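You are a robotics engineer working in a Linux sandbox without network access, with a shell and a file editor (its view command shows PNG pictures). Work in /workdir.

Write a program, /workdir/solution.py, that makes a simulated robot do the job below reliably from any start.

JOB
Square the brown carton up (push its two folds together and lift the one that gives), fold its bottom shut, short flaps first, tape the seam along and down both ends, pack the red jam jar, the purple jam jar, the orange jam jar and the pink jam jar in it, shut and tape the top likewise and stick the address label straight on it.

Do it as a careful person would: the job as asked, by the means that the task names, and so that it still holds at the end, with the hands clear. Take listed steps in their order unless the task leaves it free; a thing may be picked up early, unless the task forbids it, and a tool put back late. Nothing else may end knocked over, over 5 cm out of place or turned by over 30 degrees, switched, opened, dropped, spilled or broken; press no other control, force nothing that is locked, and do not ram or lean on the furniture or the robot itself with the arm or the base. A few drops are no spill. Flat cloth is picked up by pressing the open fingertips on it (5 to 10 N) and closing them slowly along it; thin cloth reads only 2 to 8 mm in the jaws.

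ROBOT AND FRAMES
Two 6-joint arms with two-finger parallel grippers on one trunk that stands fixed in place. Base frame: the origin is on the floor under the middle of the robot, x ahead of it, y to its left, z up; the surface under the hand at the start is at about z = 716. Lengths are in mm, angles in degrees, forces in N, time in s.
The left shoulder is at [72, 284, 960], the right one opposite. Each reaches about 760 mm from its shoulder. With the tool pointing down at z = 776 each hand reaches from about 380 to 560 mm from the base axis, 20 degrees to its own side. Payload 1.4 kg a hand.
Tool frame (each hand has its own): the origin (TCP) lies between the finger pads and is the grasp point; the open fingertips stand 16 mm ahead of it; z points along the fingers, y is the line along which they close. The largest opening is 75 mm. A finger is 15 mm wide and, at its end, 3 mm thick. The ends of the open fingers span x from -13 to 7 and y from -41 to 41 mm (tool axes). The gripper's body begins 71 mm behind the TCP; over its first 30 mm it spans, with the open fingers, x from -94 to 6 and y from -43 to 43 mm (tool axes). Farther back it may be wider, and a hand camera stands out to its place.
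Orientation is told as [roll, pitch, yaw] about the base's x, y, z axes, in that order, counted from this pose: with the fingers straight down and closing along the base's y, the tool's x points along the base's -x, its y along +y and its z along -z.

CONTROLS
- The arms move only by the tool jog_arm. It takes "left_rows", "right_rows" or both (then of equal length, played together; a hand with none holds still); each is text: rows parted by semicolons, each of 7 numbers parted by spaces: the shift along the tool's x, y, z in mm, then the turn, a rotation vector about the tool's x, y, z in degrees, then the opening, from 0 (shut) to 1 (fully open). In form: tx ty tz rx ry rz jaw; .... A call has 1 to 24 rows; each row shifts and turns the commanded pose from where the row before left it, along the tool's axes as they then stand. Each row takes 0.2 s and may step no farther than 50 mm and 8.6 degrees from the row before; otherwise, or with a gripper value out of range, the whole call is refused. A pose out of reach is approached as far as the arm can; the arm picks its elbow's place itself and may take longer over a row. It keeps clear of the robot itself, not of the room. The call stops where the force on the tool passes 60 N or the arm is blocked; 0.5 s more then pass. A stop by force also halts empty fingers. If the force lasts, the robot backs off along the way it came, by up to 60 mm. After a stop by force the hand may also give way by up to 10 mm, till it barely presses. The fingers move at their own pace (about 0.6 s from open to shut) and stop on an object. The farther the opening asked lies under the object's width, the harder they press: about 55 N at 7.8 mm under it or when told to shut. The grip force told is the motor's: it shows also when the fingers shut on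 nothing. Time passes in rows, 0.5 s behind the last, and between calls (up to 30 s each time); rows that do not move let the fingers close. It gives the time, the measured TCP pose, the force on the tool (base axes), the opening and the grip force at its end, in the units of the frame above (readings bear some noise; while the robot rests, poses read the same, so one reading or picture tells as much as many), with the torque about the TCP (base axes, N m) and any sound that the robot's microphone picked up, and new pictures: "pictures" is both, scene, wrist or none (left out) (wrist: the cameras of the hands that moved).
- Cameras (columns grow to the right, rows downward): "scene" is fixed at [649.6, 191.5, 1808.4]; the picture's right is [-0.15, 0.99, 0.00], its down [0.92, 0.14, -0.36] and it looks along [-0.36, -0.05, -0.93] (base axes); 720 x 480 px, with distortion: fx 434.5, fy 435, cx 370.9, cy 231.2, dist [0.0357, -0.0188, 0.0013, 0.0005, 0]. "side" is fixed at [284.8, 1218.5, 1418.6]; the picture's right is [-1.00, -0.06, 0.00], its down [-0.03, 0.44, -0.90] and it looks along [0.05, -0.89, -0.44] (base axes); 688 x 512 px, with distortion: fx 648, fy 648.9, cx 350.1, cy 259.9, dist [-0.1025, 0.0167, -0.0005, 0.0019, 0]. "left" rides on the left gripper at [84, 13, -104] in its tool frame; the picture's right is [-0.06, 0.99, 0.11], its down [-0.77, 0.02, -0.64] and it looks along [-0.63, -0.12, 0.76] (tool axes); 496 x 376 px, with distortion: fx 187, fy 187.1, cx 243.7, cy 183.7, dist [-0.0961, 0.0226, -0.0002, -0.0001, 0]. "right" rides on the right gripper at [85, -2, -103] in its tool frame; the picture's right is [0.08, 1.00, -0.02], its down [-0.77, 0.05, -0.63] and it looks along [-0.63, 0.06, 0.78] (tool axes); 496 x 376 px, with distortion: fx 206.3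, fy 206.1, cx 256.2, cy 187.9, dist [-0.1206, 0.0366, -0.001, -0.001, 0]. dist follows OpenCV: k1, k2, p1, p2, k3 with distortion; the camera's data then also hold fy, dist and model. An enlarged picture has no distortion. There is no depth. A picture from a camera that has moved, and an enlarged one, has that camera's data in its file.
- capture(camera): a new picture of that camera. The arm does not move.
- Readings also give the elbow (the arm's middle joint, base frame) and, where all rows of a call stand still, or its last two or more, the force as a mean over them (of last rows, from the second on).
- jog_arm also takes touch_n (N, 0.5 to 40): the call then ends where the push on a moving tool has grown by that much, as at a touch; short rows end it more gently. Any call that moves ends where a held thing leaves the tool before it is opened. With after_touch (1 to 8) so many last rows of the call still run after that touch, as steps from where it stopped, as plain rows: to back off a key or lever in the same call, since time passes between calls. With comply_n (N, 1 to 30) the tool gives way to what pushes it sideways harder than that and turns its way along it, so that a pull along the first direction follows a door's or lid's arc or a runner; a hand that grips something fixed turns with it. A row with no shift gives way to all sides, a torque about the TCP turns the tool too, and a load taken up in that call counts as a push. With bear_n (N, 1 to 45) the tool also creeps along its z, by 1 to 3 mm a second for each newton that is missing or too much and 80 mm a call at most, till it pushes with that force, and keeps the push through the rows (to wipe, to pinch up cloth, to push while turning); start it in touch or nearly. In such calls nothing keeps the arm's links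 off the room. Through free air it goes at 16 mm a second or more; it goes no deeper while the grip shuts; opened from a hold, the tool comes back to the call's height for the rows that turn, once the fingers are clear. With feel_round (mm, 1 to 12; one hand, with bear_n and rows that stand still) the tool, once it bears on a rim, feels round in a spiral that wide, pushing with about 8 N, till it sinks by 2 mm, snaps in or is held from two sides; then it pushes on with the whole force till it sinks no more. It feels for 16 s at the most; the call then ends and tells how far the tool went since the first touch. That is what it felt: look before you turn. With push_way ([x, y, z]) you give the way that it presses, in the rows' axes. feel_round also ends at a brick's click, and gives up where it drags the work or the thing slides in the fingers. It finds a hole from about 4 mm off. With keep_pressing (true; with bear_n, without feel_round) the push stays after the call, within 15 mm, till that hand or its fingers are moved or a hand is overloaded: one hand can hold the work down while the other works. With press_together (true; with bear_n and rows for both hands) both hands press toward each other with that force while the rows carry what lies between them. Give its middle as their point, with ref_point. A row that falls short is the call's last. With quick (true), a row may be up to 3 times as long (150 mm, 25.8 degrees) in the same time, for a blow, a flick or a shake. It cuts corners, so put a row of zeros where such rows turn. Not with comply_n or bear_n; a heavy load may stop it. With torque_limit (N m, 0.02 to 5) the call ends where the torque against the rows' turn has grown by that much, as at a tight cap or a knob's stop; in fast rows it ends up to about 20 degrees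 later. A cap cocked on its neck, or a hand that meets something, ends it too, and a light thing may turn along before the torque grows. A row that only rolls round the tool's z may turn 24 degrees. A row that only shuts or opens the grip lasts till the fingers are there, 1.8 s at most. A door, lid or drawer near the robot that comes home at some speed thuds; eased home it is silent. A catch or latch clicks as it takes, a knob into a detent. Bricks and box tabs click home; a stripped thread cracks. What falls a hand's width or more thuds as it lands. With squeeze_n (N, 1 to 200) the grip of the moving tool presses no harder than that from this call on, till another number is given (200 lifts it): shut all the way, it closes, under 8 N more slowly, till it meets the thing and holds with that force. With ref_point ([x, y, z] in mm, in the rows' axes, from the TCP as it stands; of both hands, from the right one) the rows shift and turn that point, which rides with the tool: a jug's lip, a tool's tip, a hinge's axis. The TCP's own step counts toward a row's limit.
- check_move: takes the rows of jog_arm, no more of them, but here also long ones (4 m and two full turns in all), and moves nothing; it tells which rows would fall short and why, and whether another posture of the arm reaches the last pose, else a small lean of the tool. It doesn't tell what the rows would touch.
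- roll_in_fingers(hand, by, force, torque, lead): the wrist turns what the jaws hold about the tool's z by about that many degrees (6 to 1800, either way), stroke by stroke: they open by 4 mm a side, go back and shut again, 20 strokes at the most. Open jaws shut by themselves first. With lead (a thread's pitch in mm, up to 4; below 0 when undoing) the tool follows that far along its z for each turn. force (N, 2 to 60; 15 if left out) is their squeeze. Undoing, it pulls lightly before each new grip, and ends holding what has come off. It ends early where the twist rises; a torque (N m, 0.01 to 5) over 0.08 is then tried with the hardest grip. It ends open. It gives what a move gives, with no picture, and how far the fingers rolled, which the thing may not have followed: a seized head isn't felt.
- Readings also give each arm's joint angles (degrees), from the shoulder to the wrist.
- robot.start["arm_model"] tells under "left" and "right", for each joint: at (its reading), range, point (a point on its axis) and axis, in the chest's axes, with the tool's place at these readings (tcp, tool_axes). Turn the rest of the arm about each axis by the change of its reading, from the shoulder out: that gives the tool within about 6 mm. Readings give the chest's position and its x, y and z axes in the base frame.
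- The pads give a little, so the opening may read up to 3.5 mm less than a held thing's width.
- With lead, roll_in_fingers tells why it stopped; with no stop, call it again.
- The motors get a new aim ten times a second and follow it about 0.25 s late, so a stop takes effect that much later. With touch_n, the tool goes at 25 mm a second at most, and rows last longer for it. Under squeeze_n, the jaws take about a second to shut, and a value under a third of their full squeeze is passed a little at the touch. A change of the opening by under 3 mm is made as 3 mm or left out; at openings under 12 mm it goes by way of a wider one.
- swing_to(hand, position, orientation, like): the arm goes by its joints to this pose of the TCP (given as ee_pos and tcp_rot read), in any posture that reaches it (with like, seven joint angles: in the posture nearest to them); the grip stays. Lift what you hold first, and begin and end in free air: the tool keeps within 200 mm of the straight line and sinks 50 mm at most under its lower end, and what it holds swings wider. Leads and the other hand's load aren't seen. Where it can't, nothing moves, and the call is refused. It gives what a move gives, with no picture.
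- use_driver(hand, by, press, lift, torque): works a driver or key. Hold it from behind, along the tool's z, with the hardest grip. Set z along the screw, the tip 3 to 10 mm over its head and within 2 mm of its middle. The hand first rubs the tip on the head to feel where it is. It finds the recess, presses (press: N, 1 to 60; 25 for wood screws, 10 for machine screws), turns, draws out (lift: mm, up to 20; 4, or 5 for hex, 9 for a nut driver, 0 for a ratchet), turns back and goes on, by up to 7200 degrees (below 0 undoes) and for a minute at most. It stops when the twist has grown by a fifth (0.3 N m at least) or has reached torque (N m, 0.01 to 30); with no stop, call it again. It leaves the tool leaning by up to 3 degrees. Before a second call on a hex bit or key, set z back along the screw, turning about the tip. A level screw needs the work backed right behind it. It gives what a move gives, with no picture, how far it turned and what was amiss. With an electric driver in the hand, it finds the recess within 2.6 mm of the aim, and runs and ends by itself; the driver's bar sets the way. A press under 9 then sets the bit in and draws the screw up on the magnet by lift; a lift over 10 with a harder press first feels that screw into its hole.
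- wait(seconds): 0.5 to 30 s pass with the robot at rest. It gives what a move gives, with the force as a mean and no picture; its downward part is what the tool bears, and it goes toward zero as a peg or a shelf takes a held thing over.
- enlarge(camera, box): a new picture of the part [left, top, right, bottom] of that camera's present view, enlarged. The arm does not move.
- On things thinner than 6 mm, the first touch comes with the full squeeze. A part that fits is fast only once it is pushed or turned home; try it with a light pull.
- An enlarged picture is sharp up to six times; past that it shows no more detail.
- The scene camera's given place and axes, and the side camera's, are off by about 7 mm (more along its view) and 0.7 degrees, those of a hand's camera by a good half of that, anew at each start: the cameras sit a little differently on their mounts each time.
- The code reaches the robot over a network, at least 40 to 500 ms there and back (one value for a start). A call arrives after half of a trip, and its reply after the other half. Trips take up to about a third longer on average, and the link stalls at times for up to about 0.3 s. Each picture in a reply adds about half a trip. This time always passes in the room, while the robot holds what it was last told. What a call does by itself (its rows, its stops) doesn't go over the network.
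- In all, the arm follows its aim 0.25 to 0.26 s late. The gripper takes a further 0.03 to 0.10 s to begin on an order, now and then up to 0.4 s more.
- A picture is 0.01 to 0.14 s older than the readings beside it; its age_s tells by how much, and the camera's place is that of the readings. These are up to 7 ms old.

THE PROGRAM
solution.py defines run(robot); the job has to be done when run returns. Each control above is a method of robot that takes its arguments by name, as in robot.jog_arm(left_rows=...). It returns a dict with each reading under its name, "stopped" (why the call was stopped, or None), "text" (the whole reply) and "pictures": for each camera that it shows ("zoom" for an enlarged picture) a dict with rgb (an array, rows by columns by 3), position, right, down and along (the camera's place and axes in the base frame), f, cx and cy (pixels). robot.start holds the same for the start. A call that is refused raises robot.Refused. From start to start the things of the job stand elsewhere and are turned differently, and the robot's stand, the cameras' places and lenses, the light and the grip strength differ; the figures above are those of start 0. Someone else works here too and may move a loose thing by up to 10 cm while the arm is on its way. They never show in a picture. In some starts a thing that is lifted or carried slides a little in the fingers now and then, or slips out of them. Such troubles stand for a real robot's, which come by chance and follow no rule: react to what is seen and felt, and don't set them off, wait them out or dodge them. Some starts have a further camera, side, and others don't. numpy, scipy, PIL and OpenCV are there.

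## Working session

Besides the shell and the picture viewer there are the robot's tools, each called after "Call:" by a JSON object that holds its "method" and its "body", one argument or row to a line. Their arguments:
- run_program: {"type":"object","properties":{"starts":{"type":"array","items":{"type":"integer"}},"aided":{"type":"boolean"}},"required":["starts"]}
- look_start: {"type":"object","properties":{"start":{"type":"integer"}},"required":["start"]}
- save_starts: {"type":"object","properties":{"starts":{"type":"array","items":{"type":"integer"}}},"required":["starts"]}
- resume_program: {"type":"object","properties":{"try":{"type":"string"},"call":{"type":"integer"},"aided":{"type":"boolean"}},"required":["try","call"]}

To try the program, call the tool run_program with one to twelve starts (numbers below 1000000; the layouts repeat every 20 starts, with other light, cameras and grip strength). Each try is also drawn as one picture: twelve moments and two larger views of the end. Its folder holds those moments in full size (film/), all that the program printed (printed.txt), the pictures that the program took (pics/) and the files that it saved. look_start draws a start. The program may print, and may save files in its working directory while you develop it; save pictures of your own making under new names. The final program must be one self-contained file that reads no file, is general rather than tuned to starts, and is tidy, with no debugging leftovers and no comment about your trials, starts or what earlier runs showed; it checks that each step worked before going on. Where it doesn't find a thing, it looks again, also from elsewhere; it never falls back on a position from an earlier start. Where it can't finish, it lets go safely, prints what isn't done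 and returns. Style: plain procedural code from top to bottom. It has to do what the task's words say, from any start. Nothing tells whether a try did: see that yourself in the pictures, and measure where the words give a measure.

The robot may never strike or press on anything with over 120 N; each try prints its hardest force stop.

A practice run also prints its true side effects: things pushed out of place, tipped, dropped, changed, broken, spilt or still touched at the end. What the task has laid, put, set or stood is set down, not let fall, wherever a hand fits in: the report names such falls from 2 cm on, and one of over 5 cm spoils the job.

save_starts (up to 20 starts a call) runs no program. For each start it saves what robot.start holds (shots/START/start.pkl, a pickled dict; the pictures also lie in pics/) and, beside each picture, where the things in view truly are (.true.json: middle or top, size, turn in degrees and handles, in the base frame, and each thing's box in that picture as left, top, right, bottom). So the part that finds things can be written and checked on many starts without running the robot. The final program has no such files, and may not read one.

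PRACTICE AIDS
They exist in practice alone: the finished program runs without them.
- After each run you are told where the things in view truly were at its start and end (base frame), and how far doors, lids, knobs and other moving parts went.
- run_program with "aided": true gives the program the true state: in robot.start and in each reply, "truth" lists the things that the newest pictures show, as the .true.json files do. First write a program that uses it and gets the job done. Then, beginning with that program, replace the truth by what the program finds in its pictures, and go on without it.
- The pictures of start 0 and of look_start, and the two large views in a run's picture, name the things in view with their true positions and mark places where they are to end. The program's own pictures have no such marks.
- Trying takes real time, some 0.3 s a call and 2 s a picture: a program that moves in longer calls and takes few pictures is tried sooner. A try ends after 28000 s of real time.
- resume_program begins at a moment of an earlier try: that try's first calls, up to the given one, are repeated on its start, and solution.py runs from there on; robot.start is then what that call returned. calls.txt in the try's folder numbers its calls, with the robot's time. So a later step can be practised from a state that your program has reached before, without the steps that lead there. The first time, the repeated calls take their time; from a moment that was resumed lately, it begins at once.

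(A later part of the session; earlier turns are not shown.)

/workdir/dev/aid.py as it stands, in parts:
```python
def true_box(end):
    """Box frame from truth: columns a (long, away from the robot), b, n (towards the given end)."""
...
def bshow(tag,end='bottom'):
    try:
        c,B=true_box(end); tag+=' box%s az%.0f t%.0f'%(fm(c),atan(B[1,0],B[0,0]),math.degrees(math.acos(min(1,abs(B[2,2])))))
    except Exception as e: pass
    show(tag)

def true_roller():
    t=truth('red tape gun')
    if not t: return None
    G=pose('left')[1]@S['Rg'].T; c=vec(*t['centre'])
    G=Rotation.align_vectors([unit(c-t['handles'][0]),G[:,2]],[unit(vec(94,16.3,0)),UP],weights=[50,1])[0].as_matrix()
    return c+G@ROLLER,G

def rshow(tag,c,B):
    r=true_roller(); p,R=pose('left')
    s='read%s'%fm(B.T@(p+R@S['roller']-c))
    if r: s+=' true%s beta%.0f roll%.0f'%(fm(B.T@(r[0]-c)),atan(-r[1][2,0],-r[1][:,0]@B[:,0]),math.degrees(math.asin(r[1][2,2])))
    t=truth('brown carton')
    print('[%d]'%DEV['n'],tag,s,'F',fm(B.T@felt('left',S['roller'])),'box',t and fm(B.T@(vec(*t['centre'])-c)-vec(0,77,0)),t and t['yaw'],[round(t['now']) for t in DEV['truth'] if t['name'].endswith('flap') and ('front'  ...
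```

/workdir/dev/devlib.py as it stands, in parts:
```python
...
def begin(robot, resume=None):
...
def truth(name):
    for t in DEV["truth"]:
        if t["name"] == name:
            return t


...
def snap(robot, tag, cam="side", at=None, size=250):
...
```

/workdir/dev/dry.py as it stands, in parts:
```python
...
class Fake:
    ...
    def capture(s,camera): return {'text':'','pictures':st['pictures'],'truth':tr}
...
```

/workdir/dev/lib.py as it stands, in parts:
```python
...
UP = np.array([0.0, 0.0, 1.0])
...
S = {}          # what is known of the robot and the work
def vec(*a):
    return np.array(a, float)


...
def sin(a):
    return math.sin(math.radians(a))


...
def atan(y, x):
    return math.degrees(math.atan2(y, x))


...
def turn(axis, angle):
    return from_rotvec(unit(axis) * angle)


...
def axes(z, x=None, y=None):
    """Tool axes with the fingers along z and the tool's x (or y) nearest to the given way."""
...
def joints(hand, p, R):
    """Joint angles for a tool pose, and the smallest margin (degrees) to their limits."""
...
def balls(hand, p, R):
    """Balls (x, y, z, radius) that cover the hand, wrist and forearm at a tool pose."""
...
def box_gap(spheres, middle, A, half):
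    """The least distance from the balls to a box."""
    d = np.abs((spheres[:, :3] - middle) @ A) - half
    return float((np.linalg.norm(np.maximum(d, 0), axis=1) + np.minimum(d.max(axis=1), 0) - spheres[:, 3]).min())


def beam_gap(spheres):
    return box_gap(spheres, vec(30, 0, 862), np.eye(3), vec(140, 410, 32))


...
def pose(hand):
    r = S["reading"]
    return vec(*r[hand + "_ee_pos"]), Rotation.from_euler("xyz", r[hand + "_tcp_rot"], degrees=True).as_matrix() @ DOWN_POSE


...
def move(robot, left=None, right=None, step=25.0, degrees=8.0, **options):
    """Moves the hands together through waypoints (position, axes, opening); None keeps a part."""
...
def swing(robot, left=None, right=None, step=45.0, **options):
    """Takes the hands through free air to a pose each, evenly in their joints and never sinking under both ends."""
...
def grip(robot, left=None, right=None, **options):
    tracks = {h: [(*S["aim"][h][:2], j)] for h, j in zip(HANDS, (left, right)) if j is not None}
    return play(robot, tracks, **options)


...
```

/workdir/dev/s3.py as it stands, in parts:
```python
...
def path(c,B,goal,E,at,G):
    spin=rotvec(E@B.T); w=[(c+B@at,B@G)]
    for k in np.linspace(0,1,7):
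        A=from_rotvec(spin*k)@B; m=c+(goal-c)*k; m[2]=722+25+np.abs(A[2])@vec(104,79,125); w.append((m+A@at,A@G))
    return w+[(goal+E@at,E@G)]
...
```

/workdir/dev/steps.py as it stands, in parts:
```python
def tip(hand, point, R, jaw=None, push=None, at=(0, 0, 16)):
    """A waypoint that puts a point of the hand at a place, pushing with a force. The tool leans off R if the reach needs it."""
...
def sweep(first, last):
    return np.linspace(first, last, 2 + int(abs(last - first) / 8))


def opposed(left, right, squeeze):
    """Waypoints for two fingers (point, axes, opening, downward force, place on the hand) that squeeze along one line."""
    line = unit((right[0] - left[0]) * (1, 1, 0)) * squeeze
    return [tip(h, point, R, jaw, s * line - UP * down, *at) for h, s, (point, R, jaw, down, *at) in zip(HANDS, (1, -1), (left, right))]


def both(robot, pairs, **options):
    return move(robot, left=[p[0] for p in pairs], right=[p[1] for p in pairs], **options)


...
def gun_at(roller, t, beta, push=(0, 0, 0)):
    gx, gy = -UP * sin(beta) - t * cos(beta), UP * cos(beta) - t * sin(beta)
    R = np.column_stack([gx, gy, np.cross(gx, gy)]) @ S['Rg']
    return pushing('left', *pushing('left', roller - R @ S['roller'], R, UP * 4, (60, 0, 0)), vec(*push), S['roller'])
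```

View /workdir/out/a.png

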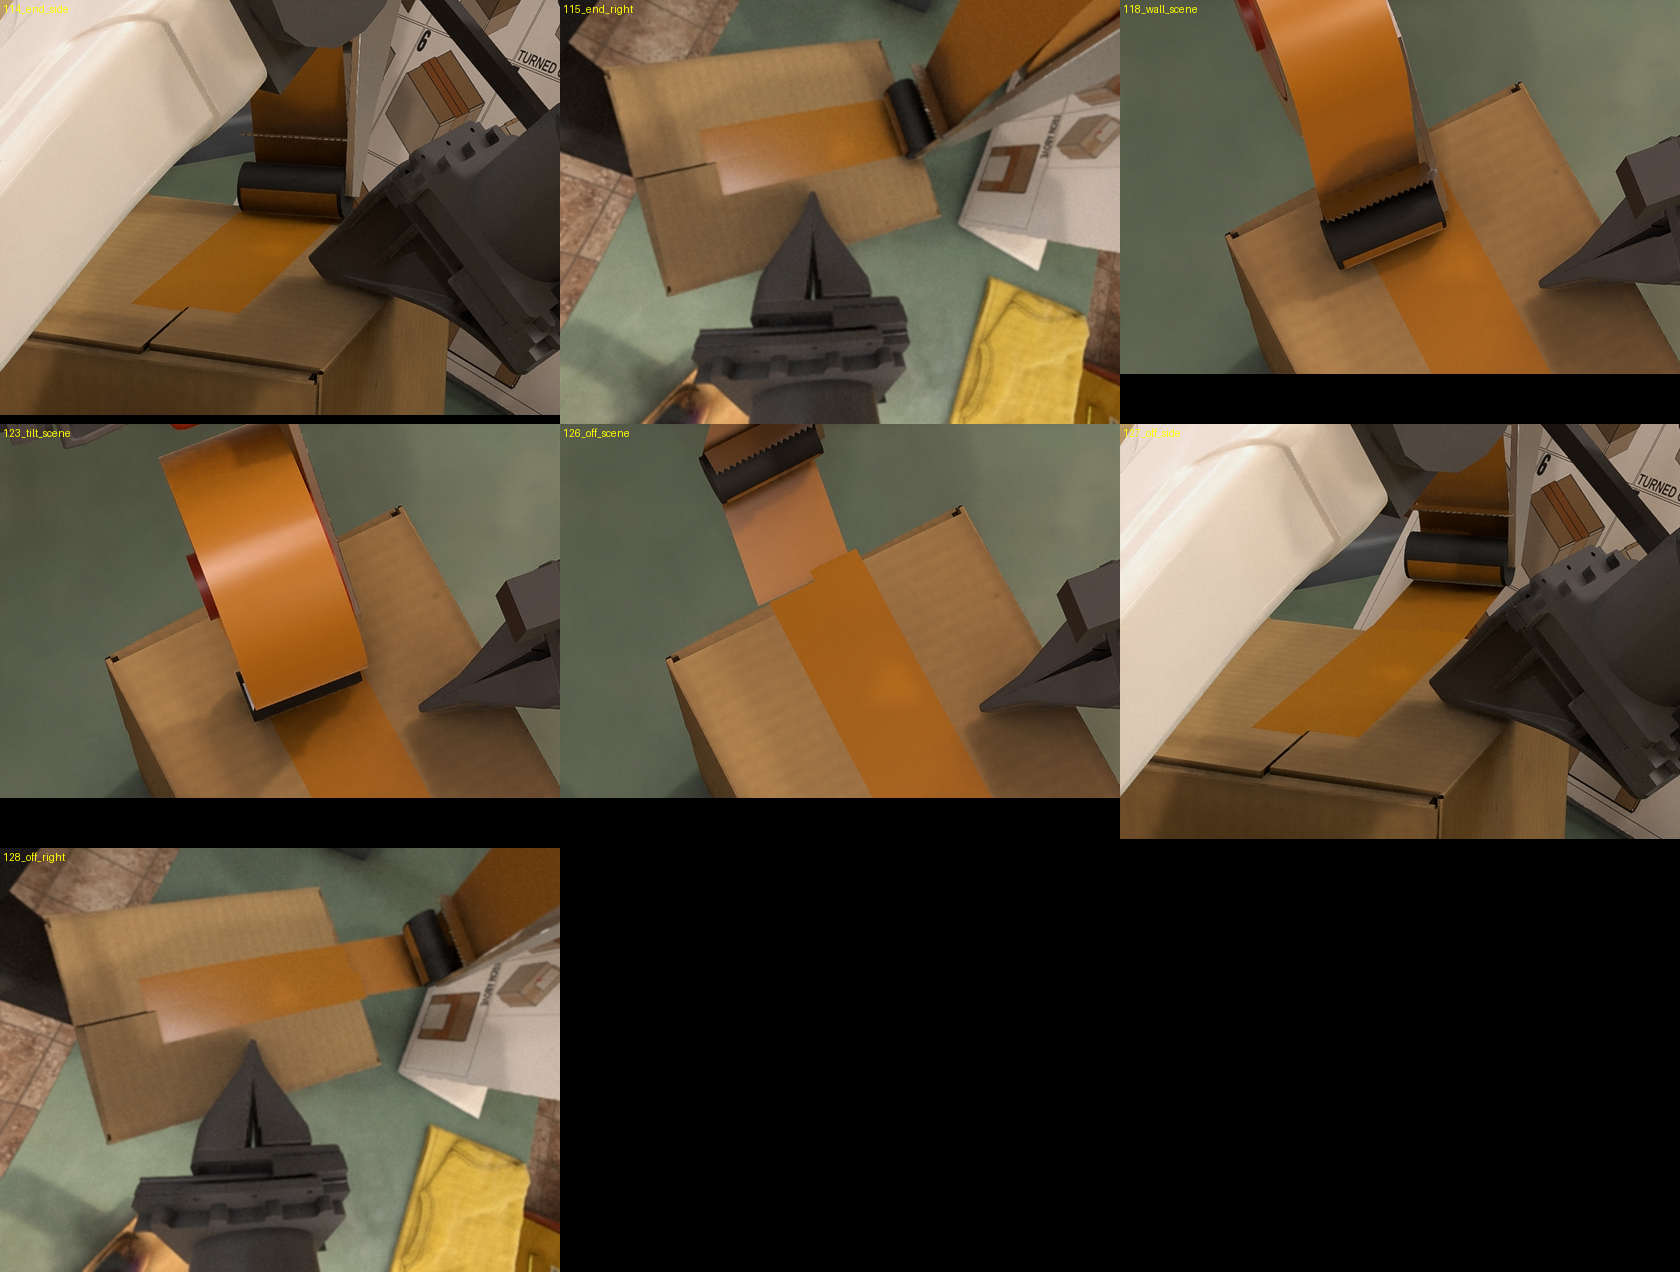

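```bash
cd /workdir && cat > dev/e13.py <<'EOF'
def run(robot):
    robot=begin(robot,('041_start8',113))
    robot.capture(camera='scene')
    c,B=true_box('bottom')
    a,b,_=B.T
    robot.capture(camera='left')
    r=true_roller(); p,R=pose('left')
    off=r[0]-(p+R@S['roller'])
    g=lambda x,z,beta,f=(0,0,0),y=0: gun_at(c+B@vec(x,y,z)-off,a,beta,B@vec(*f))
    move(robot,left=[g(115,62,30,(0.5,0,-2)),g(128,58,30,(0.5,0,0)),g(128,38,30)],step=8)
    rshow('past',c,B)
    r=true_roller(); p,R=pose('left')
    off=r[0]-(p+R@S['roller'])
    move(robot,left=g(115.5,35,32,(-6,0,-0.5)),step=8)
    rshow('corner',c,B)
    snap(robot,'corner','scene',c+a*100+UP*30,130)
    move(robot,left=g(115.5,0,32,(-6,0,-0.5)),step=8)
    rshow('wall',c,B)
    snap(robot,'wall','scene',c+a*100+UP*30,130)
    for beta in (40,48,56,64,70):
        move(robot,left=g(115.5,0,beta,(-6,0,-0.5)),step=8,degrees=3)
        rshow('tilt',c,B)
    snap(robot,'tilt','scene',c+a*100+UP*30,130)
    move(robot,left=[g(115.5,5,50),g(150,10,40),g(170,80,40)],step=8)
    rshow('off',c,B)
    snap(robot,'off','scene',c+a*100+UP*30,130)
    snap(robot,'off','side',c+a*60+UP*60,130)
    snap(robot,'off','right')
EOF
./mk dev/aid.py dev/steps.py dev/e13.py
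```

```text
(no output)
```

Call:
{"method": "resume_program", "body": {
  "try": "041_start8",
  "call": 113,
  "aided": true
}}

```text
start 8: the program ran to its end; ended at 364 s after 18 calls; force stops 0; side effects: jam carton back bottom is still touched; jam gun is still touched; picture: runs/042_start8/film.png
truly, at the start (base frame, mm): brown carton middle [490.0, 56.0, 728.0], turned -92.0 degrees; jam jar middle [404.0, -410.0, 764.0], turned 81.0 degrees; brown carton inside top [448.0, 58.0, 805.0], turned -92.0 degrees; jam jar middle [425.0, -314.0, 764.0], turned 14.0 degrees; jam jar middle [522.0, -363.0, 764.0], turned -23.0 degrees; jam jar middle [469.0, -422.0, 764.0], turned -18.0 degrees; address label middle [417.0, 453.0, 802.0], turned -76.0 degrees; hand towel middle [326.0, -770.0, 887.0], its own corners [[190.0, -1007.0, 887.0], [488.0, -983.0, 887.0], [457.0, -541.0, 887.0], [159.0, -565.0, 887.0]], 100% lying open; soap bar drawer middle [352.0, -704.0, 782.0], slid to 0.0 (shut 0.0, open 270.0); label feeder middle [442.0, 459.0, 764.0], turned -76.0 degrees; red tape gun middle [457.0, 305.0, 755.0], turned -5.0 degrees; jar tray middle [469.0, -369.0, 733.0], turned -112.0 degrees; brown carton left bottom flap middle [408.0, 84.0, 735.0], turned to 0.0 degrees (shut 90.0, open 0.0)
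truly, at the end (base frame, mm): brown carton middle [383.0, 56.0, 850.0], turned -141.0 degrees; jam jar middle [404.0, -410.0, 764.0], turned 81.0 degrees; brown carton inside top [431.0, -4.0, 893.0], turned -141.0 degrees; jam jar middle [425.0, -314.0, 764.0], turned 14.0 degrees; jam jar middle [522.0, -363.0, 764.0], turned -23.0 degrees; jam jar middle [469.0, -422.0, 764.0], turned -18.0 degrees; address label middle [417.0, 453.0, 802.0], turned -76.0 degrees; brown carton back bottom flap middle [460.0, -30.0, 898.0], turned to 90.3 degrees (shut 90.0, open 0.0); brown carton back wall middle [484.0, -60.0, 850.0], turned to 87.8 degrees (shut 90.0, open 0.0); red tape gun middle [615.0, 147.0, 1071.0], turned -138.0 degrees; brown carton left bottom flap middle [484.0, 37.0, 895.0], turned to 90.0 degrees (shut 90.0, open 0.0); brown carton right bottom flap middle [383.0, -40.0, 895.0], turned to 90.0 degrees (shut 90.0, open 0.0); brown carton front bottom flap middle [407.0, 27.0, 898.0], turned to 90.3 degrees (shut 90.0, open 0.0); brown carton left wall middle [513.0, 62.0, 850.0], turned to 92.2 degrees (shut 90.0, open 0.0); brown carton right wall middle [354.0, -66.0, 850.0], turned to 92.2 degrees (shut 90.0, open 0.0); brown carton back top flap middle [482.0, -58.0, 764.0], turned to 4.5 degrees (shut 90.0, open 0.0)
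truly, parts that move: soap bar drawer slides from 0 (shut) to 270 (open) mm: 0 at the start, 0 to 0 on the way, 0 at the end; brown carton left bottom flap turns from 90 (shut) to 0 (open) degrees: 0 at the start, 0 to 90 on the way, 90 at the end; brown carton front bottom flap turns from 90 (shut) to 0 (open) degrees: 90.3 at the start, 90.3 to 90.3 on the way, 90.3 at the end; brown carton back bottom flap turns from 90 (shut) to 0 (open) degrees: 89.4 at the start, 89.4 to 90.3 on the way, 90.3 at the end; brown carton right bottom flap turns from 90 (shut) to 0 (open) degrees: 90 at the start, 90 to 90 on the way, 90 at the end; brown carton left wall turns from 90 (shut) to 0 (open) degrees: 92.1 at the start, 92.1 to 92.2 on the way, 92.2 at the end; brown carton back wall turns from 90 (shut) to 0 (open) degrees: 87.9 at the start, 87.8 to 87.9 on the way, 87.8 at the end; brown carton right wall turns from 90 (shut) to 0 (open) degrees: 92.1 at the start, 92.1 to 92.2 on the way, 92.2 at the end
[116] past read(134,4,48) true(133,-2,40) beta36 roll-1 F (2,1,4) box (-3,-0,-0) -142.0 [90, 90, 5] []
   [117] heard: rip
[117] corner read(111,14,44) true(115,8,36) beta36 roll-1 F (-5,-1,3) box (-3,-0,-0) -142.0 [90, 90, 5] []
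   [119] heard: rip
[119] wall read(111,10,15) true(113,4,9) beta36 roll-1 F (-4,-0,4) box (-3,-0,-0) -142.0 [90, 90, 5] []
[121] tilt read(108,11,7) true(115,4,0) beta44 roll-1 F (-4,-0,5) box (-3,-0,-0) -142.0 [90, 90, 5] []
   [122] heard: snap
[122] tilt read(108,10,6) true(115,4,2) beta51 roll-1 F (-4,0,5) box (-3,-0,-0) -142.0 [90, 90, 5] []
[123] tilt read(109,10,6) true(119,3,4) beta59 roll-1 F (-5,-1,4) box (-3,-0,-0) -142.0 [90, 90, 5] []
[124] tilt read(111,9,5) true(120,4,7) beta67 roll-2 F (-5,-1,4) box (-3,0,-0) -142.0 [90, 90, 5] []
[125] tilt read(112,9,6) true(126,2,10) beta74 roll-3 F (-6,-1,3) box (-4,0,-0) -141.0 [90, 90, 5] []
[128] off read(171,4,90) true(170,-3,85) beta45 roll-2 F (1,1,4) box (-4,0,-0) -141.0 [90, 90, 4] []
```

```bash
cd /workdir && ./v 3 500
```

```text
(no output)
```

View /workdir/out/a.png

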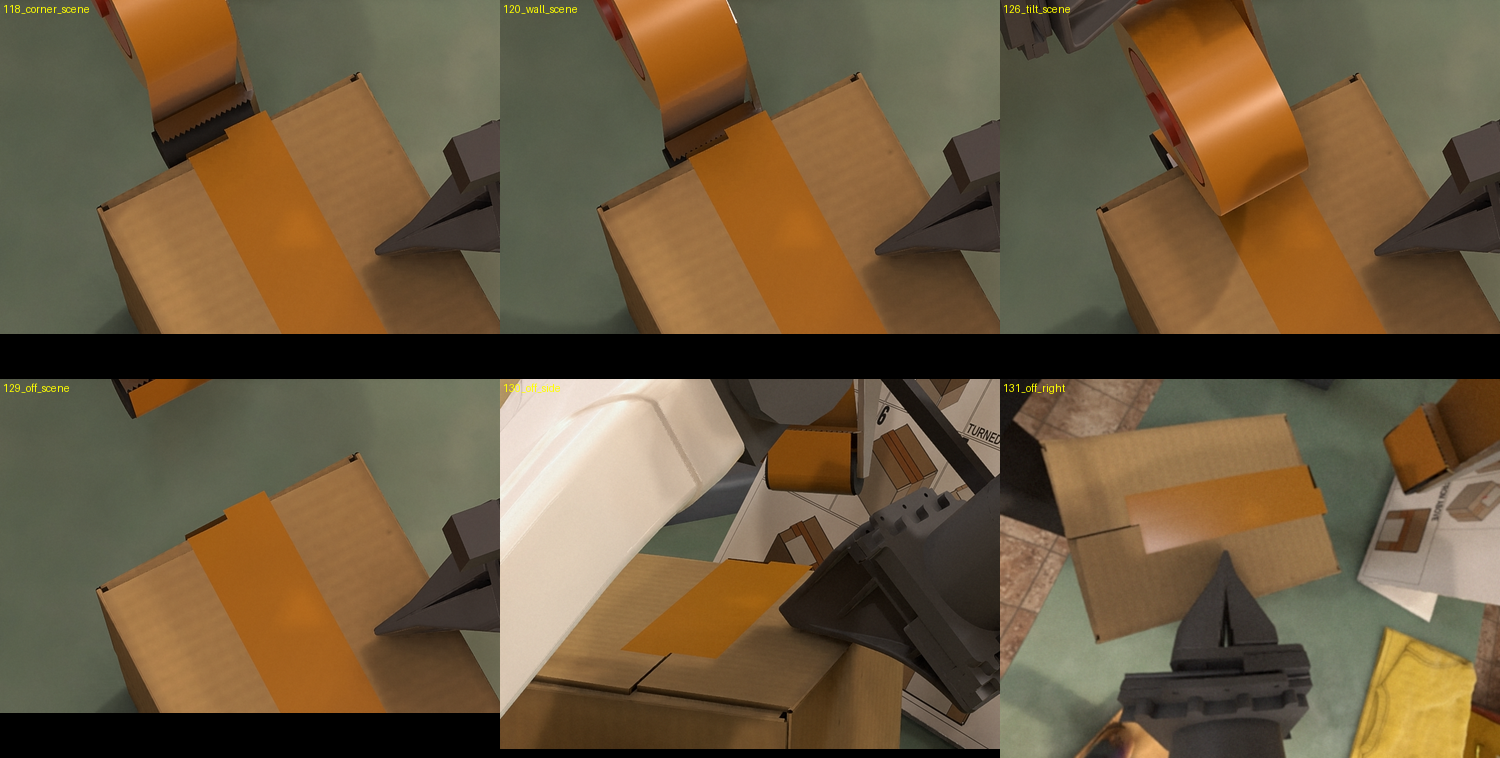

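```bash
cd /workdir && cat > dev/e13.py <<'EOF'
def run(robot):
    robot=begin(robot,('042_start8',128))
    robot.capture(camera='scene')
    c,B=true_box('bottom')
    a,b,_=B.T
    robot.capture(camera='left')
    def offs():
        r=true_roller(); p,R=pose('left')
        return r[0]-(p+R@S['roller'])
    off=offs()
    g=lambda x,z,beta,f=(0,0,0),y=0: gun_at(c+B@vec(x,y,z)-off,a,beta,B@vec(*f))
    move(robot,left=[g(60,90,55),g(-60,90,78),g(-135,85,82)],step=15,degrees=4)
    rshow('near',c,B); off=offs()
    move(robot,left=[g(-132,0,82)],step=10)
    rshow('low',c,B); off=offs()
    snap(robot,'low','left')
    move(robot,left=[g(-115.5,0,82,(6,0,0))],step=6)
    rshow('press',c,B)
    snap(robot,'press','side',c-a*100+UP*40,130)
    move(robot,left=[g(-115.5,40,82,(6,0,0.5))],step=6)
    rshow('up',c,B)
    snap(robot,'up','side',c-a*100+UP*40,130)
    move(robot,left=[g(-115.5,50,82,(3,0,0.5)),g(-112,64,82,(0.5,0,0.5)),g(-95,64,82,(0.5,0,0)),g(-92,62,82,(0.5,0,-6))],step=6)
    rshow('over',c,B)
    snap(robot,'over','side',c-a*100+UP*40,130)
    move(robot,left=[g(x,62,beta,(0.5,0,-6)) for x,beta in ((-30,78),(30,65),(70,48),(100,32))],step=10,degrees=3)
    rshow('along',c,B); off=offs()
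    snap(robot,'along','side',c-a*100+UP*40,130)
    move(robot,left=[g(115,62,30,(0.5,0,-2)),g(128,58,30,(0.5,0,0)),g(128,38,30),g(115.5,35,32,(-6,0,-0.5)),g(115.5,-5,32,(-6,0,-0.5))],step=8)
    rshow('wall',c,B)
    move(robot,left=g(115.5,-5,54,(-6,0,-0.5)),step=8,degrees=3)
    print(S['reading'])
    move(robot,left=[g(115.5,5,50),g(150,10,40),g(170,80,40)],step=8)
    rshow('off',c,B)
    snap(robot,'off','side',c+UP*40,160)
EOF
./mk dev/aid.py dev/steps.py dev/e13.py
```

```text
(no output)
```

Call:
{"method": "resume_program", "body": {
  "try": "042_start8",
  "call": 128,
  "aided": true
}}

```text
start 8: the program ran to its end; ended at 410 s after 21 calls; force stops 0; side effects: jam carton back bottom is still touched; jam gun is still touched; picture: runs/043_start8/film.png
truly, at the start (base frame, mm): brown carton middle [490.0, 56.0, 728.0], turned -92.0 degrees; jam jar middle [404.0, -410.0, 764.0], turned 81.0 degrees; brown carton inside top [448.0, 58.0, 805.0], turned -92.0 degrees; jam jar middle [425.0, -314.0, 764.0], turned 14.0 degrees; jam jar middle [522.0, -363.0, 764.0], turned -23.0 degrees; jam jar middle [469.0, -422.0, 764.0], turned -18.0 degrees; address label middle [417.0, 453.0, 802.0], turned -76.0 degrees; hand towel middle [326.0, -770.0, 887.0], its own corners [[190.0, -1007.0, 887.0], [488.0, -983.0, 887.0], [457.0, -541.0, 887.0], [159.0, -565.0, 887.0]], 100% lying open; soap bar drawer middle [352.0, -704.0, 782.0], slid to 0.0 (shut 0.0, open 270.0); label feeder middle [442.0, 459.0, 764.0], turned -76.0 degrees; red tape gun middle [457.0, 305.0, 755.0], turned -5.0 degrees; jar tray middle [469.0, -369.0, 733.0], turned -112.0 degrees; brown carton left bottom flap middle [408.0, 84.0, 735.0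], turned to 0.0 degrees (shut 90.0, open 0.0)
truly, at the end (base frame, mm): brown carton middle [386.0, 59.0, 850.0], turned -142.0 degrees; jam jar middle [404.0, -410.0, 764.0], turned 81.0 degrees; brown carton inside top [434.0, -2.0, 893.0], turned -142.0 degrees; jam jar middle [425.0, -314.0, 764.0], turned 14.0 degrees; jam jar middle [522.0, -363.0, 764.0], turned -23.0 degrees; jam jar middle [469.0, -422.0, 764.0], turned -18.0 degrees; address label middle [417.0, 453.0, 802.0], turned -76.0 degrees; brown carton back bottom flap middle [462.0, -29.0, 898.0], turned to 90.3 degrees (shut 90.0, open 0.0); brown carton back wall middle [486.0, -59.0, 850.0], turned to 87.8 degrees (shut 90.0, open 0.0); red tape gun middle [616.0, 151.0, 1069.0], turned -138.0 degrees; brown carton left bottom flap middle [487.0, 38.0, 895.0], turned to 90.0 degrees (shut 90.0, open 0.0); brown carton right bottom flap middle [385.0, -38.0, 895.0], turned to 90.0 degrees (shut 90.0, open 0.0); brown carton front bottom flap middle [410.0, 28.0, 898.0], turned to 90.2 degrees (shut 90.0, open 0.0); brown carton left wall middle [516.0, 62.0, 850.0], turned to 92.2 degrees (shut 90.0, open 0.0); brown carton right wall middle [356.0, -63.0, 850.0], turned to 92.2 degrees (shut 90.0, open 0.0); brown carton back top flap middle [484.0, -57.0, 764.0], turned to 3.9 degrees (shut 90.0, open 0.0)
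truly, parts that move: soap bar drawer slides from 0 (shut) to 270 (open) mm: 0 at the start, 0 to 0 on the way, 0 at the end; brown carton left bottom flap turns from 90 (shut) to 0 (open) degrees: 0 at the start, 0 to 90 on the way, 90 at the end; brown carton back bottom flap turns from 90 (shut) to 0 (open) degrees: 90.3 at the start, 90.3 to 90.3 on the way, 90.3 at the end; brown carton back wall turns from 90 (shut) to 0 (open) degrees: 87.9 at the start, 87.8 to 87.9 on the way, 87.8 at the end; brown carton right bottom flap turns from 90 (shut) to 0 (open) degrees: 90 at the start, 90 to 90 on the way, 90 at the end; brown carton front bottom flap turns from 90 (shut) to 0 (open) degrees: 90.3 at the start, 90.2 to 90.3 on the way, 90.2 at the end; brown carton left wall turns from 90 (shut) to 0 (open) degrees: 92.1 at the start, 92.1 to 92.2 on the way, 92.2 at the end; brown carton right wall turns from 90 (shut) to 0 (open) degrees: 92.1 at the start, 92.1 to 92.2 on the way, 92.2 at the end
centre': [425.0, -314.0, 764.0], 'size': [50.0, 50.0, 65.0], 'yaw': 14.0, 'tilt': 0, 'foot_top_z': [732.0, 797.0]}, {'name': 'jam jar', 'centre': [522.0, -363.0, 764.0], 'size': [50.0, 50.0, 65.0], 'yaw': -23.0, 'tilt': 0, 'foot_top_z': [732.0, 797.0]}, {'name': 'jam jar', 'centre': [469.0, -422.0, 764.0], 'size': [50.0, 50.0, 65.0], 'yaw': -18.0, 'tilt': 0, 'foot_top_z': [732.0, 797.0]}, {'name': 'address label', 'centre': [417.0, 453.0, 802.0], 'size': [76.0, 114.0, 0.0], 'yaw': -76.0, 'tilt': 0, 'foot_top_z': [801.0, 802.0]}, {'name': 'brown carton back bottom flap', 'centre': [462.0, -29.0, 898.0], 'handles': [[418.0, -25.0, 898.0]], 'moves': 'turns', 'axis': [-0.79, -0.62, 0.0], 'pivot': [486.0, -59.0, 899.0], 'now': 90.3, 'shut_open': [90.0, 0.0]}, {'name': 'brown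 carton back wall', 'centre': [486.0, -59.0, 850.0], 'moves': 'turns', 'axis': [0.0, 0.0, 1.0], 'pivot': [406.0, -119.0, 850.0], 'now': 87.9, 'shut_open': [90.0, 0.0]}, {'name': 'red tape gun', 'centre': [549.0, 102.0, 992.0], 'size': [307.0, 125.0, 58.0], 'yaw': -138.0, 'tilt': 91, 'foot_top_z': [829.0, 1156.0], 'handles': [[597.0, 145.0, 1062.0]]}, {'name': 'brown carton left bottom flap', 'centre': [487.0, 38.0, 895.0], 'handles': [[480.0, 0.0, 895.0]], 'moves': 'turns', 'axis': [0.64, -0.76, 0.0], 'pivot': [516.0, 62.0, 895.0], 'now': 90.0, 'shut_open': [90.0, 0.0]}, {'name': 'brown carton right bottom flap', 'centre': [385.0, -38.0, 895.0], 'handles': [[392.0, -1.0, 895.0]], 'moves': 'turns', 'axis': [-0.64, 0.76, 0.0], 'pivot': [356.0, -63.0, 895.0], 'now': 90.0, 'shut_open': [90.0, 0.0]}, {'name': 'brown carton front bottom flap', 'centre': [410.0, 28.0, 898.0], 'handles': [[454.0, 25.0, 898.0]], 'moves': 'turns', 'axis': [0.79, 0.62, 0.0], 'pivot': [386.0, 59.0, 899.0], 'now': 90.2, 'shut_open': [90.0, 0.0]}, {'name': 'brown carton left wall', 'centre': [516.0, 62.0, 850.0], 'moves': 'turns', 'axis': [0.0, 0.0, 1.0], 'pivot': [563.0, 4.0, 850.0], 'now': 92.2, 'shut_open': [90.0, 0.0]}, {'name': 'brown carton right wall', 'centre': [356.0, -63.0, 850.0], 'moves': 'turns', 'axis': [0.0, 0.0, 1.0], 'pivot': [309.0, -4.0, 850.0], 'now': 92.1, 'shut_open': [90.0, 0.0]}, {'name': 'brown carton back top flap', 'centre': [484.0, -57.0, 764.0], 'handles': [[483.0, -55.0, 734.0]], 'moves': 'turns', 'axis': [0.79, 0.62, 0.0], 'pivot': [486.0, -59.0, 802.0], 'now': 3.9, 'shut_open': [90.0, 0.0]}]}
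[148] off read(173,5,89) true(174,0,83) beta45 roll-1 F (1,0,4) box (1,0,-0) -142.0 [90, 90, 4] []
```

```bash
cd /workdir && ./v 3 560; cut -c1-200 $(ls -d runs/* | tail -1)/printed.txt
```

```text
[132] near read(-134,13,90) true(-134,11,96) beta86 roll-2 F (-0,-3,2) box (-3,-0,-0) -141.0 [90, 90, 4] []
[133] low read(-135,6,-4) true(-135,4,2) beta85 roll-2 F (-0,-4,1) box (-3,-0,-0) -141.0 [90, 90, 4] []
   [135] heard: rip
[135] press read(-107,5,-6) true(-112,4,1) beta86 roll-2 F (5,-2,2) box (6,-1,-0) -143.0 [90, 90, 4] []
   [137] heard: rip
[137] up read(-106,3,33) true(-111,1,39) beta86 roll-3 F (5,0,5) box (6,-1,-0) -143.0 [90, 90, 4] []
   [140] heard: rip
[140] over read(-87,9,53) true(-87,6,62) beta87 roll-2 F (-0,-2,-4) box (6,-1,-0) -143.0 [90, 90, 4] []
   [142] heard: rip, rip, rip
   [143] heard: rip, rip, rip
[143] along read(96,2,67) true(92,-3,63) beta36 roll-2 F (2,1,-4) box (6,-1,-0) -143.0 [90, 90, 4] []
   [145] heard: rip, rip
[145] wall read(116,11,6) true(120,4,-0) beta37 roll-2 F (-5,-1,3) box (6,-1,-0) -143.0 [90, 90, 4] []
   [146] heard: snap
{'stopped': None, 'text': "clock: 403.2\nleft_ee_pos: [585.6, 125.8, 1015.9]\nleft_tcp_rot: [-78.3, -51.4, 24.0]\nleft_ft_force: [7.6, 5.1, -2.7]\nleft_wrist_torque: [0.63, -0.6, -0.13]\nleft_finger_g
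[148] off read(173,5,89) true(174,0,83) beta45 roll-1 F (1,0,4) box (1,0,-0) -142.0 [90, 90, 4] []
```

View /workdir/out/a.png

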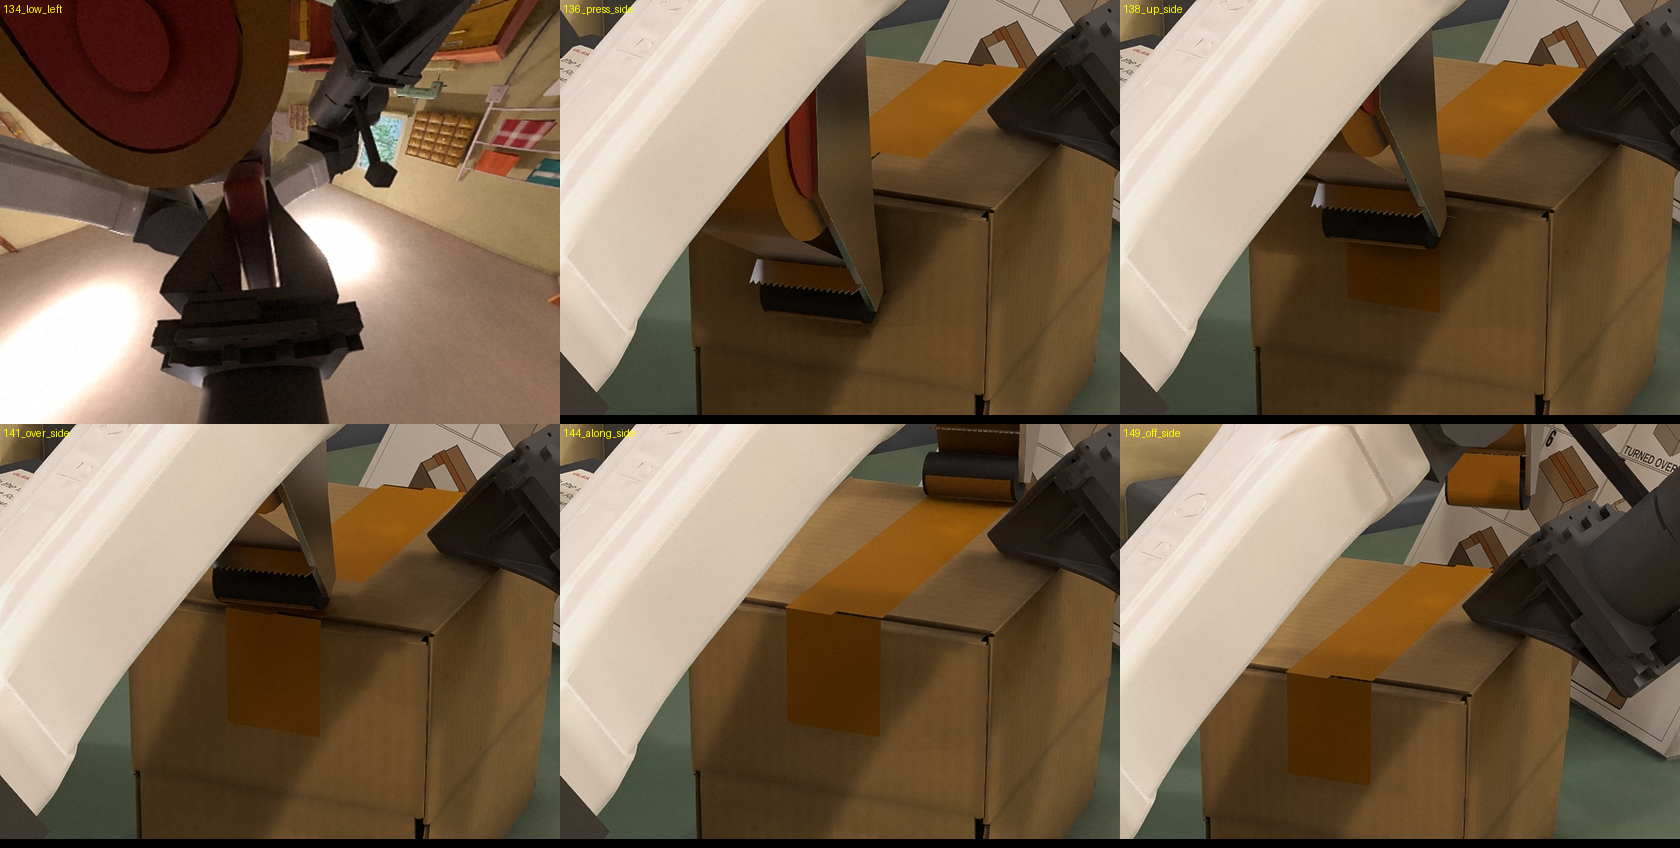

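```bash
cd /workdir && cat > dev/s6.py <<'EOF'
import sys; sys.path.insert(0,'/workdir/dev')
from lib import *
np.set_printoptions(precision=0,suppress=True,linewidth=200)
def search(hand,cx,cy,az,table,s,sy,extra):
    B0=turn(UP,az); side=-1 if hand=='right' else 1
    out=[]
    for th in range(0,181,15):
        B=turn(B0[:,1],s*th)@B0
        low=max(-(B@vec(x,0,z))[2] for x in(-103.5,103.5) for z in(-112.5,62))
        piv=vec(cx,cy,table+(low if th in(0,180) else max(low+10,112+(62-112)*th/180+extra*sin(th))))
        best=[]
        for lam in range(-55,56,5):
            y=sy*B[:,0]; z=turn(y,lam)@(-side*B[:,1]); R=np.column_stack([np.cross(y,z),y,z])
            p=piv+side*78.5*B[:,1]-R@vec(-3,0,16)
            q,m=joints(hand,p,R); bl=balls(hand,p,R)
            g=box_gap(bl[2:],piv+B@vec(0,0,-25),B,vec(103.5,78.5,87.5))
            best.append((min(m,g,(bl[:,2]-bl[:,3]).min()-table,beam_gap(bl)),lam))
        ok=[l for v,l in best if v>6]
        out.append('%d..%d'%(min(ok),max(ok)) if ok else 'X%d'%max(best)[0])
    return out
for hand in ('right','left'):
  for s in(1,-1):
    for sy in(1,-1):
        print(hand,s,sy,*search(hand,425,-5,30,720,s,sy,110))
print()
for az in(20,30,38):
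  for ex in(60,110,160):
    for s,sy in((1,1),(-1,-1),(1,-1),(-1,1)):
        o=search('right',425,-5,az,720,s,sy,ex)
        if sum(x[0]=='X' for x in o)<3: print(az,ex,s,sy,*o)
EOF
python3 dev/s6.py
```

```text
right 1 1 -55..-50 X-42 X-74 X-63 X-54 X-35 X2 X-6 X-6 X-6 X-6 X-6 X-3
right 1 -1 X-1 X-46 X-60 X-56 X-45 X-23 -50..-35 -55..-30 -55..-25 -55..-25 -55..-25 -55..-30 -55..-45
right -1 1 -55..-50 -55..-35 -55..-30 -55..-25 -55..-25 -55..-30 -50..-35 X-24 X-46 X-57 X-62 X-32 X-3
right -1 -1 X-1 X-1 X-1 X-1 X-1 X2 X5 X-36 X-55 X-65 X-84 X-31 -55..-45
left 1 1 15..30 10..30 10..30 10..30 10..30 15..30 30..30 -55..-50 X1 X-8 X-19 X-28 X-31
left 1 -1 X-31 X-32 X-31 X-24 X-11 X3 X-5 X0 25..25 20..25 20..25 20..25 25..25
left -1 1 15..30 15..30 15..30 15..30 20..30 X3 X-5 X1 X-12 X-24 X-31 X-32 X-31
left -1 -1 X-31 X-28 X-19 X-8 X2 -55..-50 X3 15..25 10..25 10..25 15..25 15..25 25..25
```

```bash
cd /workdir && cat > dev/s6.py <<'EOF'
import sys; sys.path.insert(0,'/workdir/dev')
from lib import *
np.set_printoptions(precision=0,suppress=True,linewidth=200)
def row(hand,cx,cy,az,z):
    B0=turn(UP,az); side=-1 if hand=='right' else 1
    out=[]
    for th in range(-180,180,15):
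        B=turn(B0[:,1],th)@B0
        piv=vec(cx,cy,z)
        best=[]
        for lam in range(-55,56,5):
            y=B[:,0]; zz=turn(y,lam)@(-side*B[:,1]); R=np.column_stack([np.cross(y,zz),y,zz])
            p=piv+side*78.5*B[:,1]-R@vec(-3,0,16)
            q,m=joints(hand,p,R); bl=balls(hand,p,R)
            g=((bl[2:,:3]-piv)@(side*B[:,1])-78.5-bl[2:,3]).min()
            best.append((min(m,g,(bl[:,2]-bl[:,3]).min()-720,beam_gap(bl)),lam))
        ok=[l for v,l in best if v>6]
        out.append('%4d'%max(best)[1] if ok else '   .')
    return ''.join(out)
print(' '*22,''.join('%4d'%t for t in range(-180,180,15)))
for hand in ('right','left'):
  for az in(-20,0,15,30):
    for z in(782,830,960):
        print('%-22s'%' '.join(map(str,(hand,az,z))),row(hand,425,-5,az,z))
EOF
python3 dev/s6.py
```

```text
                       -180-165-150-135-120-105 -90 -75 -60 -45 -30 -15   0  15  30  45  60  75  90 105 120 135 150 165
right -20 782            25  25  25  25  15  15   .   .   .   .   .   .   .   .   .   .   .   .   .   .   .   .  25  25
right -20 830            15  15  15  15  15  15   .   .   .   .   .   .   .   .   .   .   .   .   .   .   .  25  20  20
right -20 960            10  10   5   5   5   5  10 -30 -30   .   .   .   .   .   .   .   . -10   .  15  20  15  15  10
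right 0 782              25  25  25  25   .   .   .   . -30 -35 -35 -35 -35 -35 -35 -35   .   .   .   .   .  25  25  25
right 0 830              20  20  20  20   .   .   . -10 -20 -30 -30 -30 -35 -35 -35 -25 -15   .   .   .  25  15  20  20
right 0 960              20  20  20   .   .  -5 -15 -25 -30 -30 -30 -30 -35 -35 -25 -15   .   .   5  15  15  15  20  20
right 15 782             25  25   .   .   .   .   . -30 -40 -40 -35 -40 -40 -40   .   .   .   .   .  20  20  25  25  25
right 15 830             25  25   .   .   .   .   . -35 -35 -35 -35 -35 -35 -40   .   .   .   .   .  25  20  25  25  25
right 15 960              .   .   .   .   .   . -30 -35 -35 -35 -35 -35 -40   .   .   .   .   .  20  25  20  25  25  25
right 30 782              .   .   .   .   .   .   . -40 -40 -40 -35 -40 -45   .   .   .   .   .   .   .   .   .   .   .
right 30 830              .   .   .   .   .   . -35 -40 -40 -35 -35 -40   .   .   .   .   .   .   .   .   .   .   .   .
right 30 960              .   .   .   .   .   . -40 -40 -40 -35 -40   .   .   .   .   .   .   .   .   .   .   .   .   .
left -20 782            -40 -40   .   .   .   .   .  25  25  25   .  25  25   .   .   .   .   .   . -40 -40 -40 -35 -40
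left -20 830            -35   .   .   .   .   .   .  25  25  25   .  25  25   .   .   .   .   .   . -40 -35 -35 -35 -35
left -20 960              .   .   .   .   .   .  25  25  25  25   .  25   .   .   .   .   .   . -35 -40 -35 -35 -35 -35
left 0 782              -35 -40 -40 -35   .   .   .   .   .  25  25  25  25  25  25  25  15   .   .   . -30 -35 -35 -35
left 0 830              -35 -40 -40 -25 -15   .   .   .  25  15  15  20  20  20  20  20  15   .   .   . -20 -30 -30 -35
left 0 960              -35 -40 -30 -20   .   .   5  15  15  15  15  20  20  20  20  15   .  -5 -10 -30 -30 -30 -30 -35
left 15 782               .   .   .   .   .   .   .   .   .   .  25  25  25  25  25  25  25  15   .   .   .   .   .   .
left 15 830               .   .   .   .   .   .   .   .   .  25  20  15  15  15  15  10  10  10   .   .   .   .   .   .
left 15 960               .   .   .   .   .   .   .  20  10  15  10  10  10  15   5   5   5   5   5 -35 -30   .   .   .
left 30 782               .   .   .   .   .   .   .   .   .   .   .  25  25  25  25  25  20  25   .   .   .   .   .   .
left 30 830               .   .   .   .   .   .   .   .   .   .  25  20  20  20  20  20  20  25   .   .   .   .   .   .
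left 30 960               .   .   .   .   . -15   .  25  20  20  15  15  15  10  10  10  10  15  25 -40   .   .   .   .
```

```bash
cd /workdir && python3 - <<'EOF'
import pickle,json
for l in open('runs/038_start8/truth.jsonl'):
    d=json.loads(l)
    if 86<=d['n']<=92:
        print(d['n'],d['r'].get('left_ee_pos'),d['r'].get('left_tcp_rot'),d['r'].get('left_finger_gap'),[(t['centre'],t['yaw']) for t in d['truth'] if 'gun' in t['name']])
EOF
cat >> dev/steps.py <<'EOF'


def roll_over(robot, pivot, az, height, goal):
    """Takes the carton between the hands by its long walls and gives it a quarter turn."""
    def at(middle, az, angle, out, squeeze, up=0):
        a, b, _ = turn(UP, az).T
        y = turn(b, angle - 15) @ a
        RL = axes(turn(y, 24) @ -b, y=y)
        y = turn(b, -40) @ a
        RR = axes(turn(y, -42) @ b, y=y)
        return opposed((middle + b * (78.5 + out) + UP * up, RL, 0.75, -0.45 * (squeeze > 0), (4, 0, 16)),
                       (middle - b * (78.5 + out) + UP * up, RR, 0.0, -0.45 * (squeeze > 0), (4, 0, 16)), squeeze)
    swing(robot, *at(pivot, az, 0, 40, 0, 120))
    both(robot, [at(pivot, az, 0, 30, 0), at(pivot, az, 0, 0, 0), at(pivot, az, 0, 0, 8)], step=10)
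    bshow('clamped')
    high = vec(*goal[:2], S['table'] + 180)
    both(robot, [at(vec(*pivot[:2], high[2]), az, 0, 0, 8), at(high, goal[2], 0, 0, 8)], step=12)
    bshow('lifted')
    both(robot, [at(high, goal[2], k, 0, 8) for k in sweep(0, 90)], step=12, degrees=5)
    bshow('turned')
    snap(robot, 'turned', 'side', high, 260)
    low = vec(*goal[:2], S['table'] + height - 4)
    both(robot, [at(low, goal[2], 90, 0, 8)], step=8)
    bshow('down')
    both(robot, [at(low, goal[2], 90, 0, 0), at(low, goal[2], 90, 25, 0, 8), at(low, goal[2], 80, 40, 0, 150)], step=12)
    bshow('free')
EOF
cat > dev/e13.py <<'EOF'
def run(robot):
    robot=begin(robot,('043_start8',148))
    robot.capture(camera='scene')
    c,B=true_box('bottom')
    a,b,_=B.T
    rest=pickle.load(open('/workdir/runs/038_start8/state/90.pkl','rb'))['aim']['left']
    print(rest)
    p,R=pose('right')
    move(robot,right=[(p,R),tip('right',p+UP*70-b*50,R)],step=12)
    move(robot,left=gun_at(c+B@vec(20,170,110),a,60),step=25)
    swing(robot,left=(rest[0]+UP*240,rest[1]),step=25)
    move(robot,left=rest[:2],step=15)
    grip(robot,left=0.7)
    move(robot,left=(rest[0]+UP*200,))
    robot.capture(camera='scene')
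    c,B=true_box('bottom')
    az=atan(B[1,0],B[0,0])
    roll_over(robot,c-UP*10,az,103.5,(425,-5,30))
    robot.capture(camera='scene')
    c,B=true_box('top')
    roll_over(robot,c+B[:,2]*10,atan(-B[1,2],-B[0,2]),60,(420,-10,30))
    snap(robot,'end','side',c,260)
EOF
./mk dev/aid.py dev/steps.py dev/e13.py
```

```text
86 [322.1, 330.7, 751.2] [-0.1, -10.7, -69.6] 52.9 [([358.0, 268.0, 755.0], -74.0)]
87 [321.9, 330.2, 826.9] [-0.2, -10.6, -69.8] 52.9 [([358.0, 268.0, 755.0], -74.0)]
88 None None None [([358.0, 268.0, 755.0], -74.0)]
89 [328.3, 305.1, 828.9] [-0.1, 8.0, 105.7] 52.9 [([358.0, 268.0, 755.0], -74.0)]
90 [329.4, 306.7, 749.8] [-0.3, 8.0, 106.0] 52.9 [([358.0, 268.0, 755.0], -74.0)]
91 [329.6, 306.1, 749.8] [-0.1, 8.1, 106.4] 22.4 [([356.0, 267.0, 756.0], -75.0)]
92 [321.5, 309.9, 974.6] [2.3, 5.8, 106.2] 21.9 [([343.0, 270.0, 976.0], -77.0)]
```

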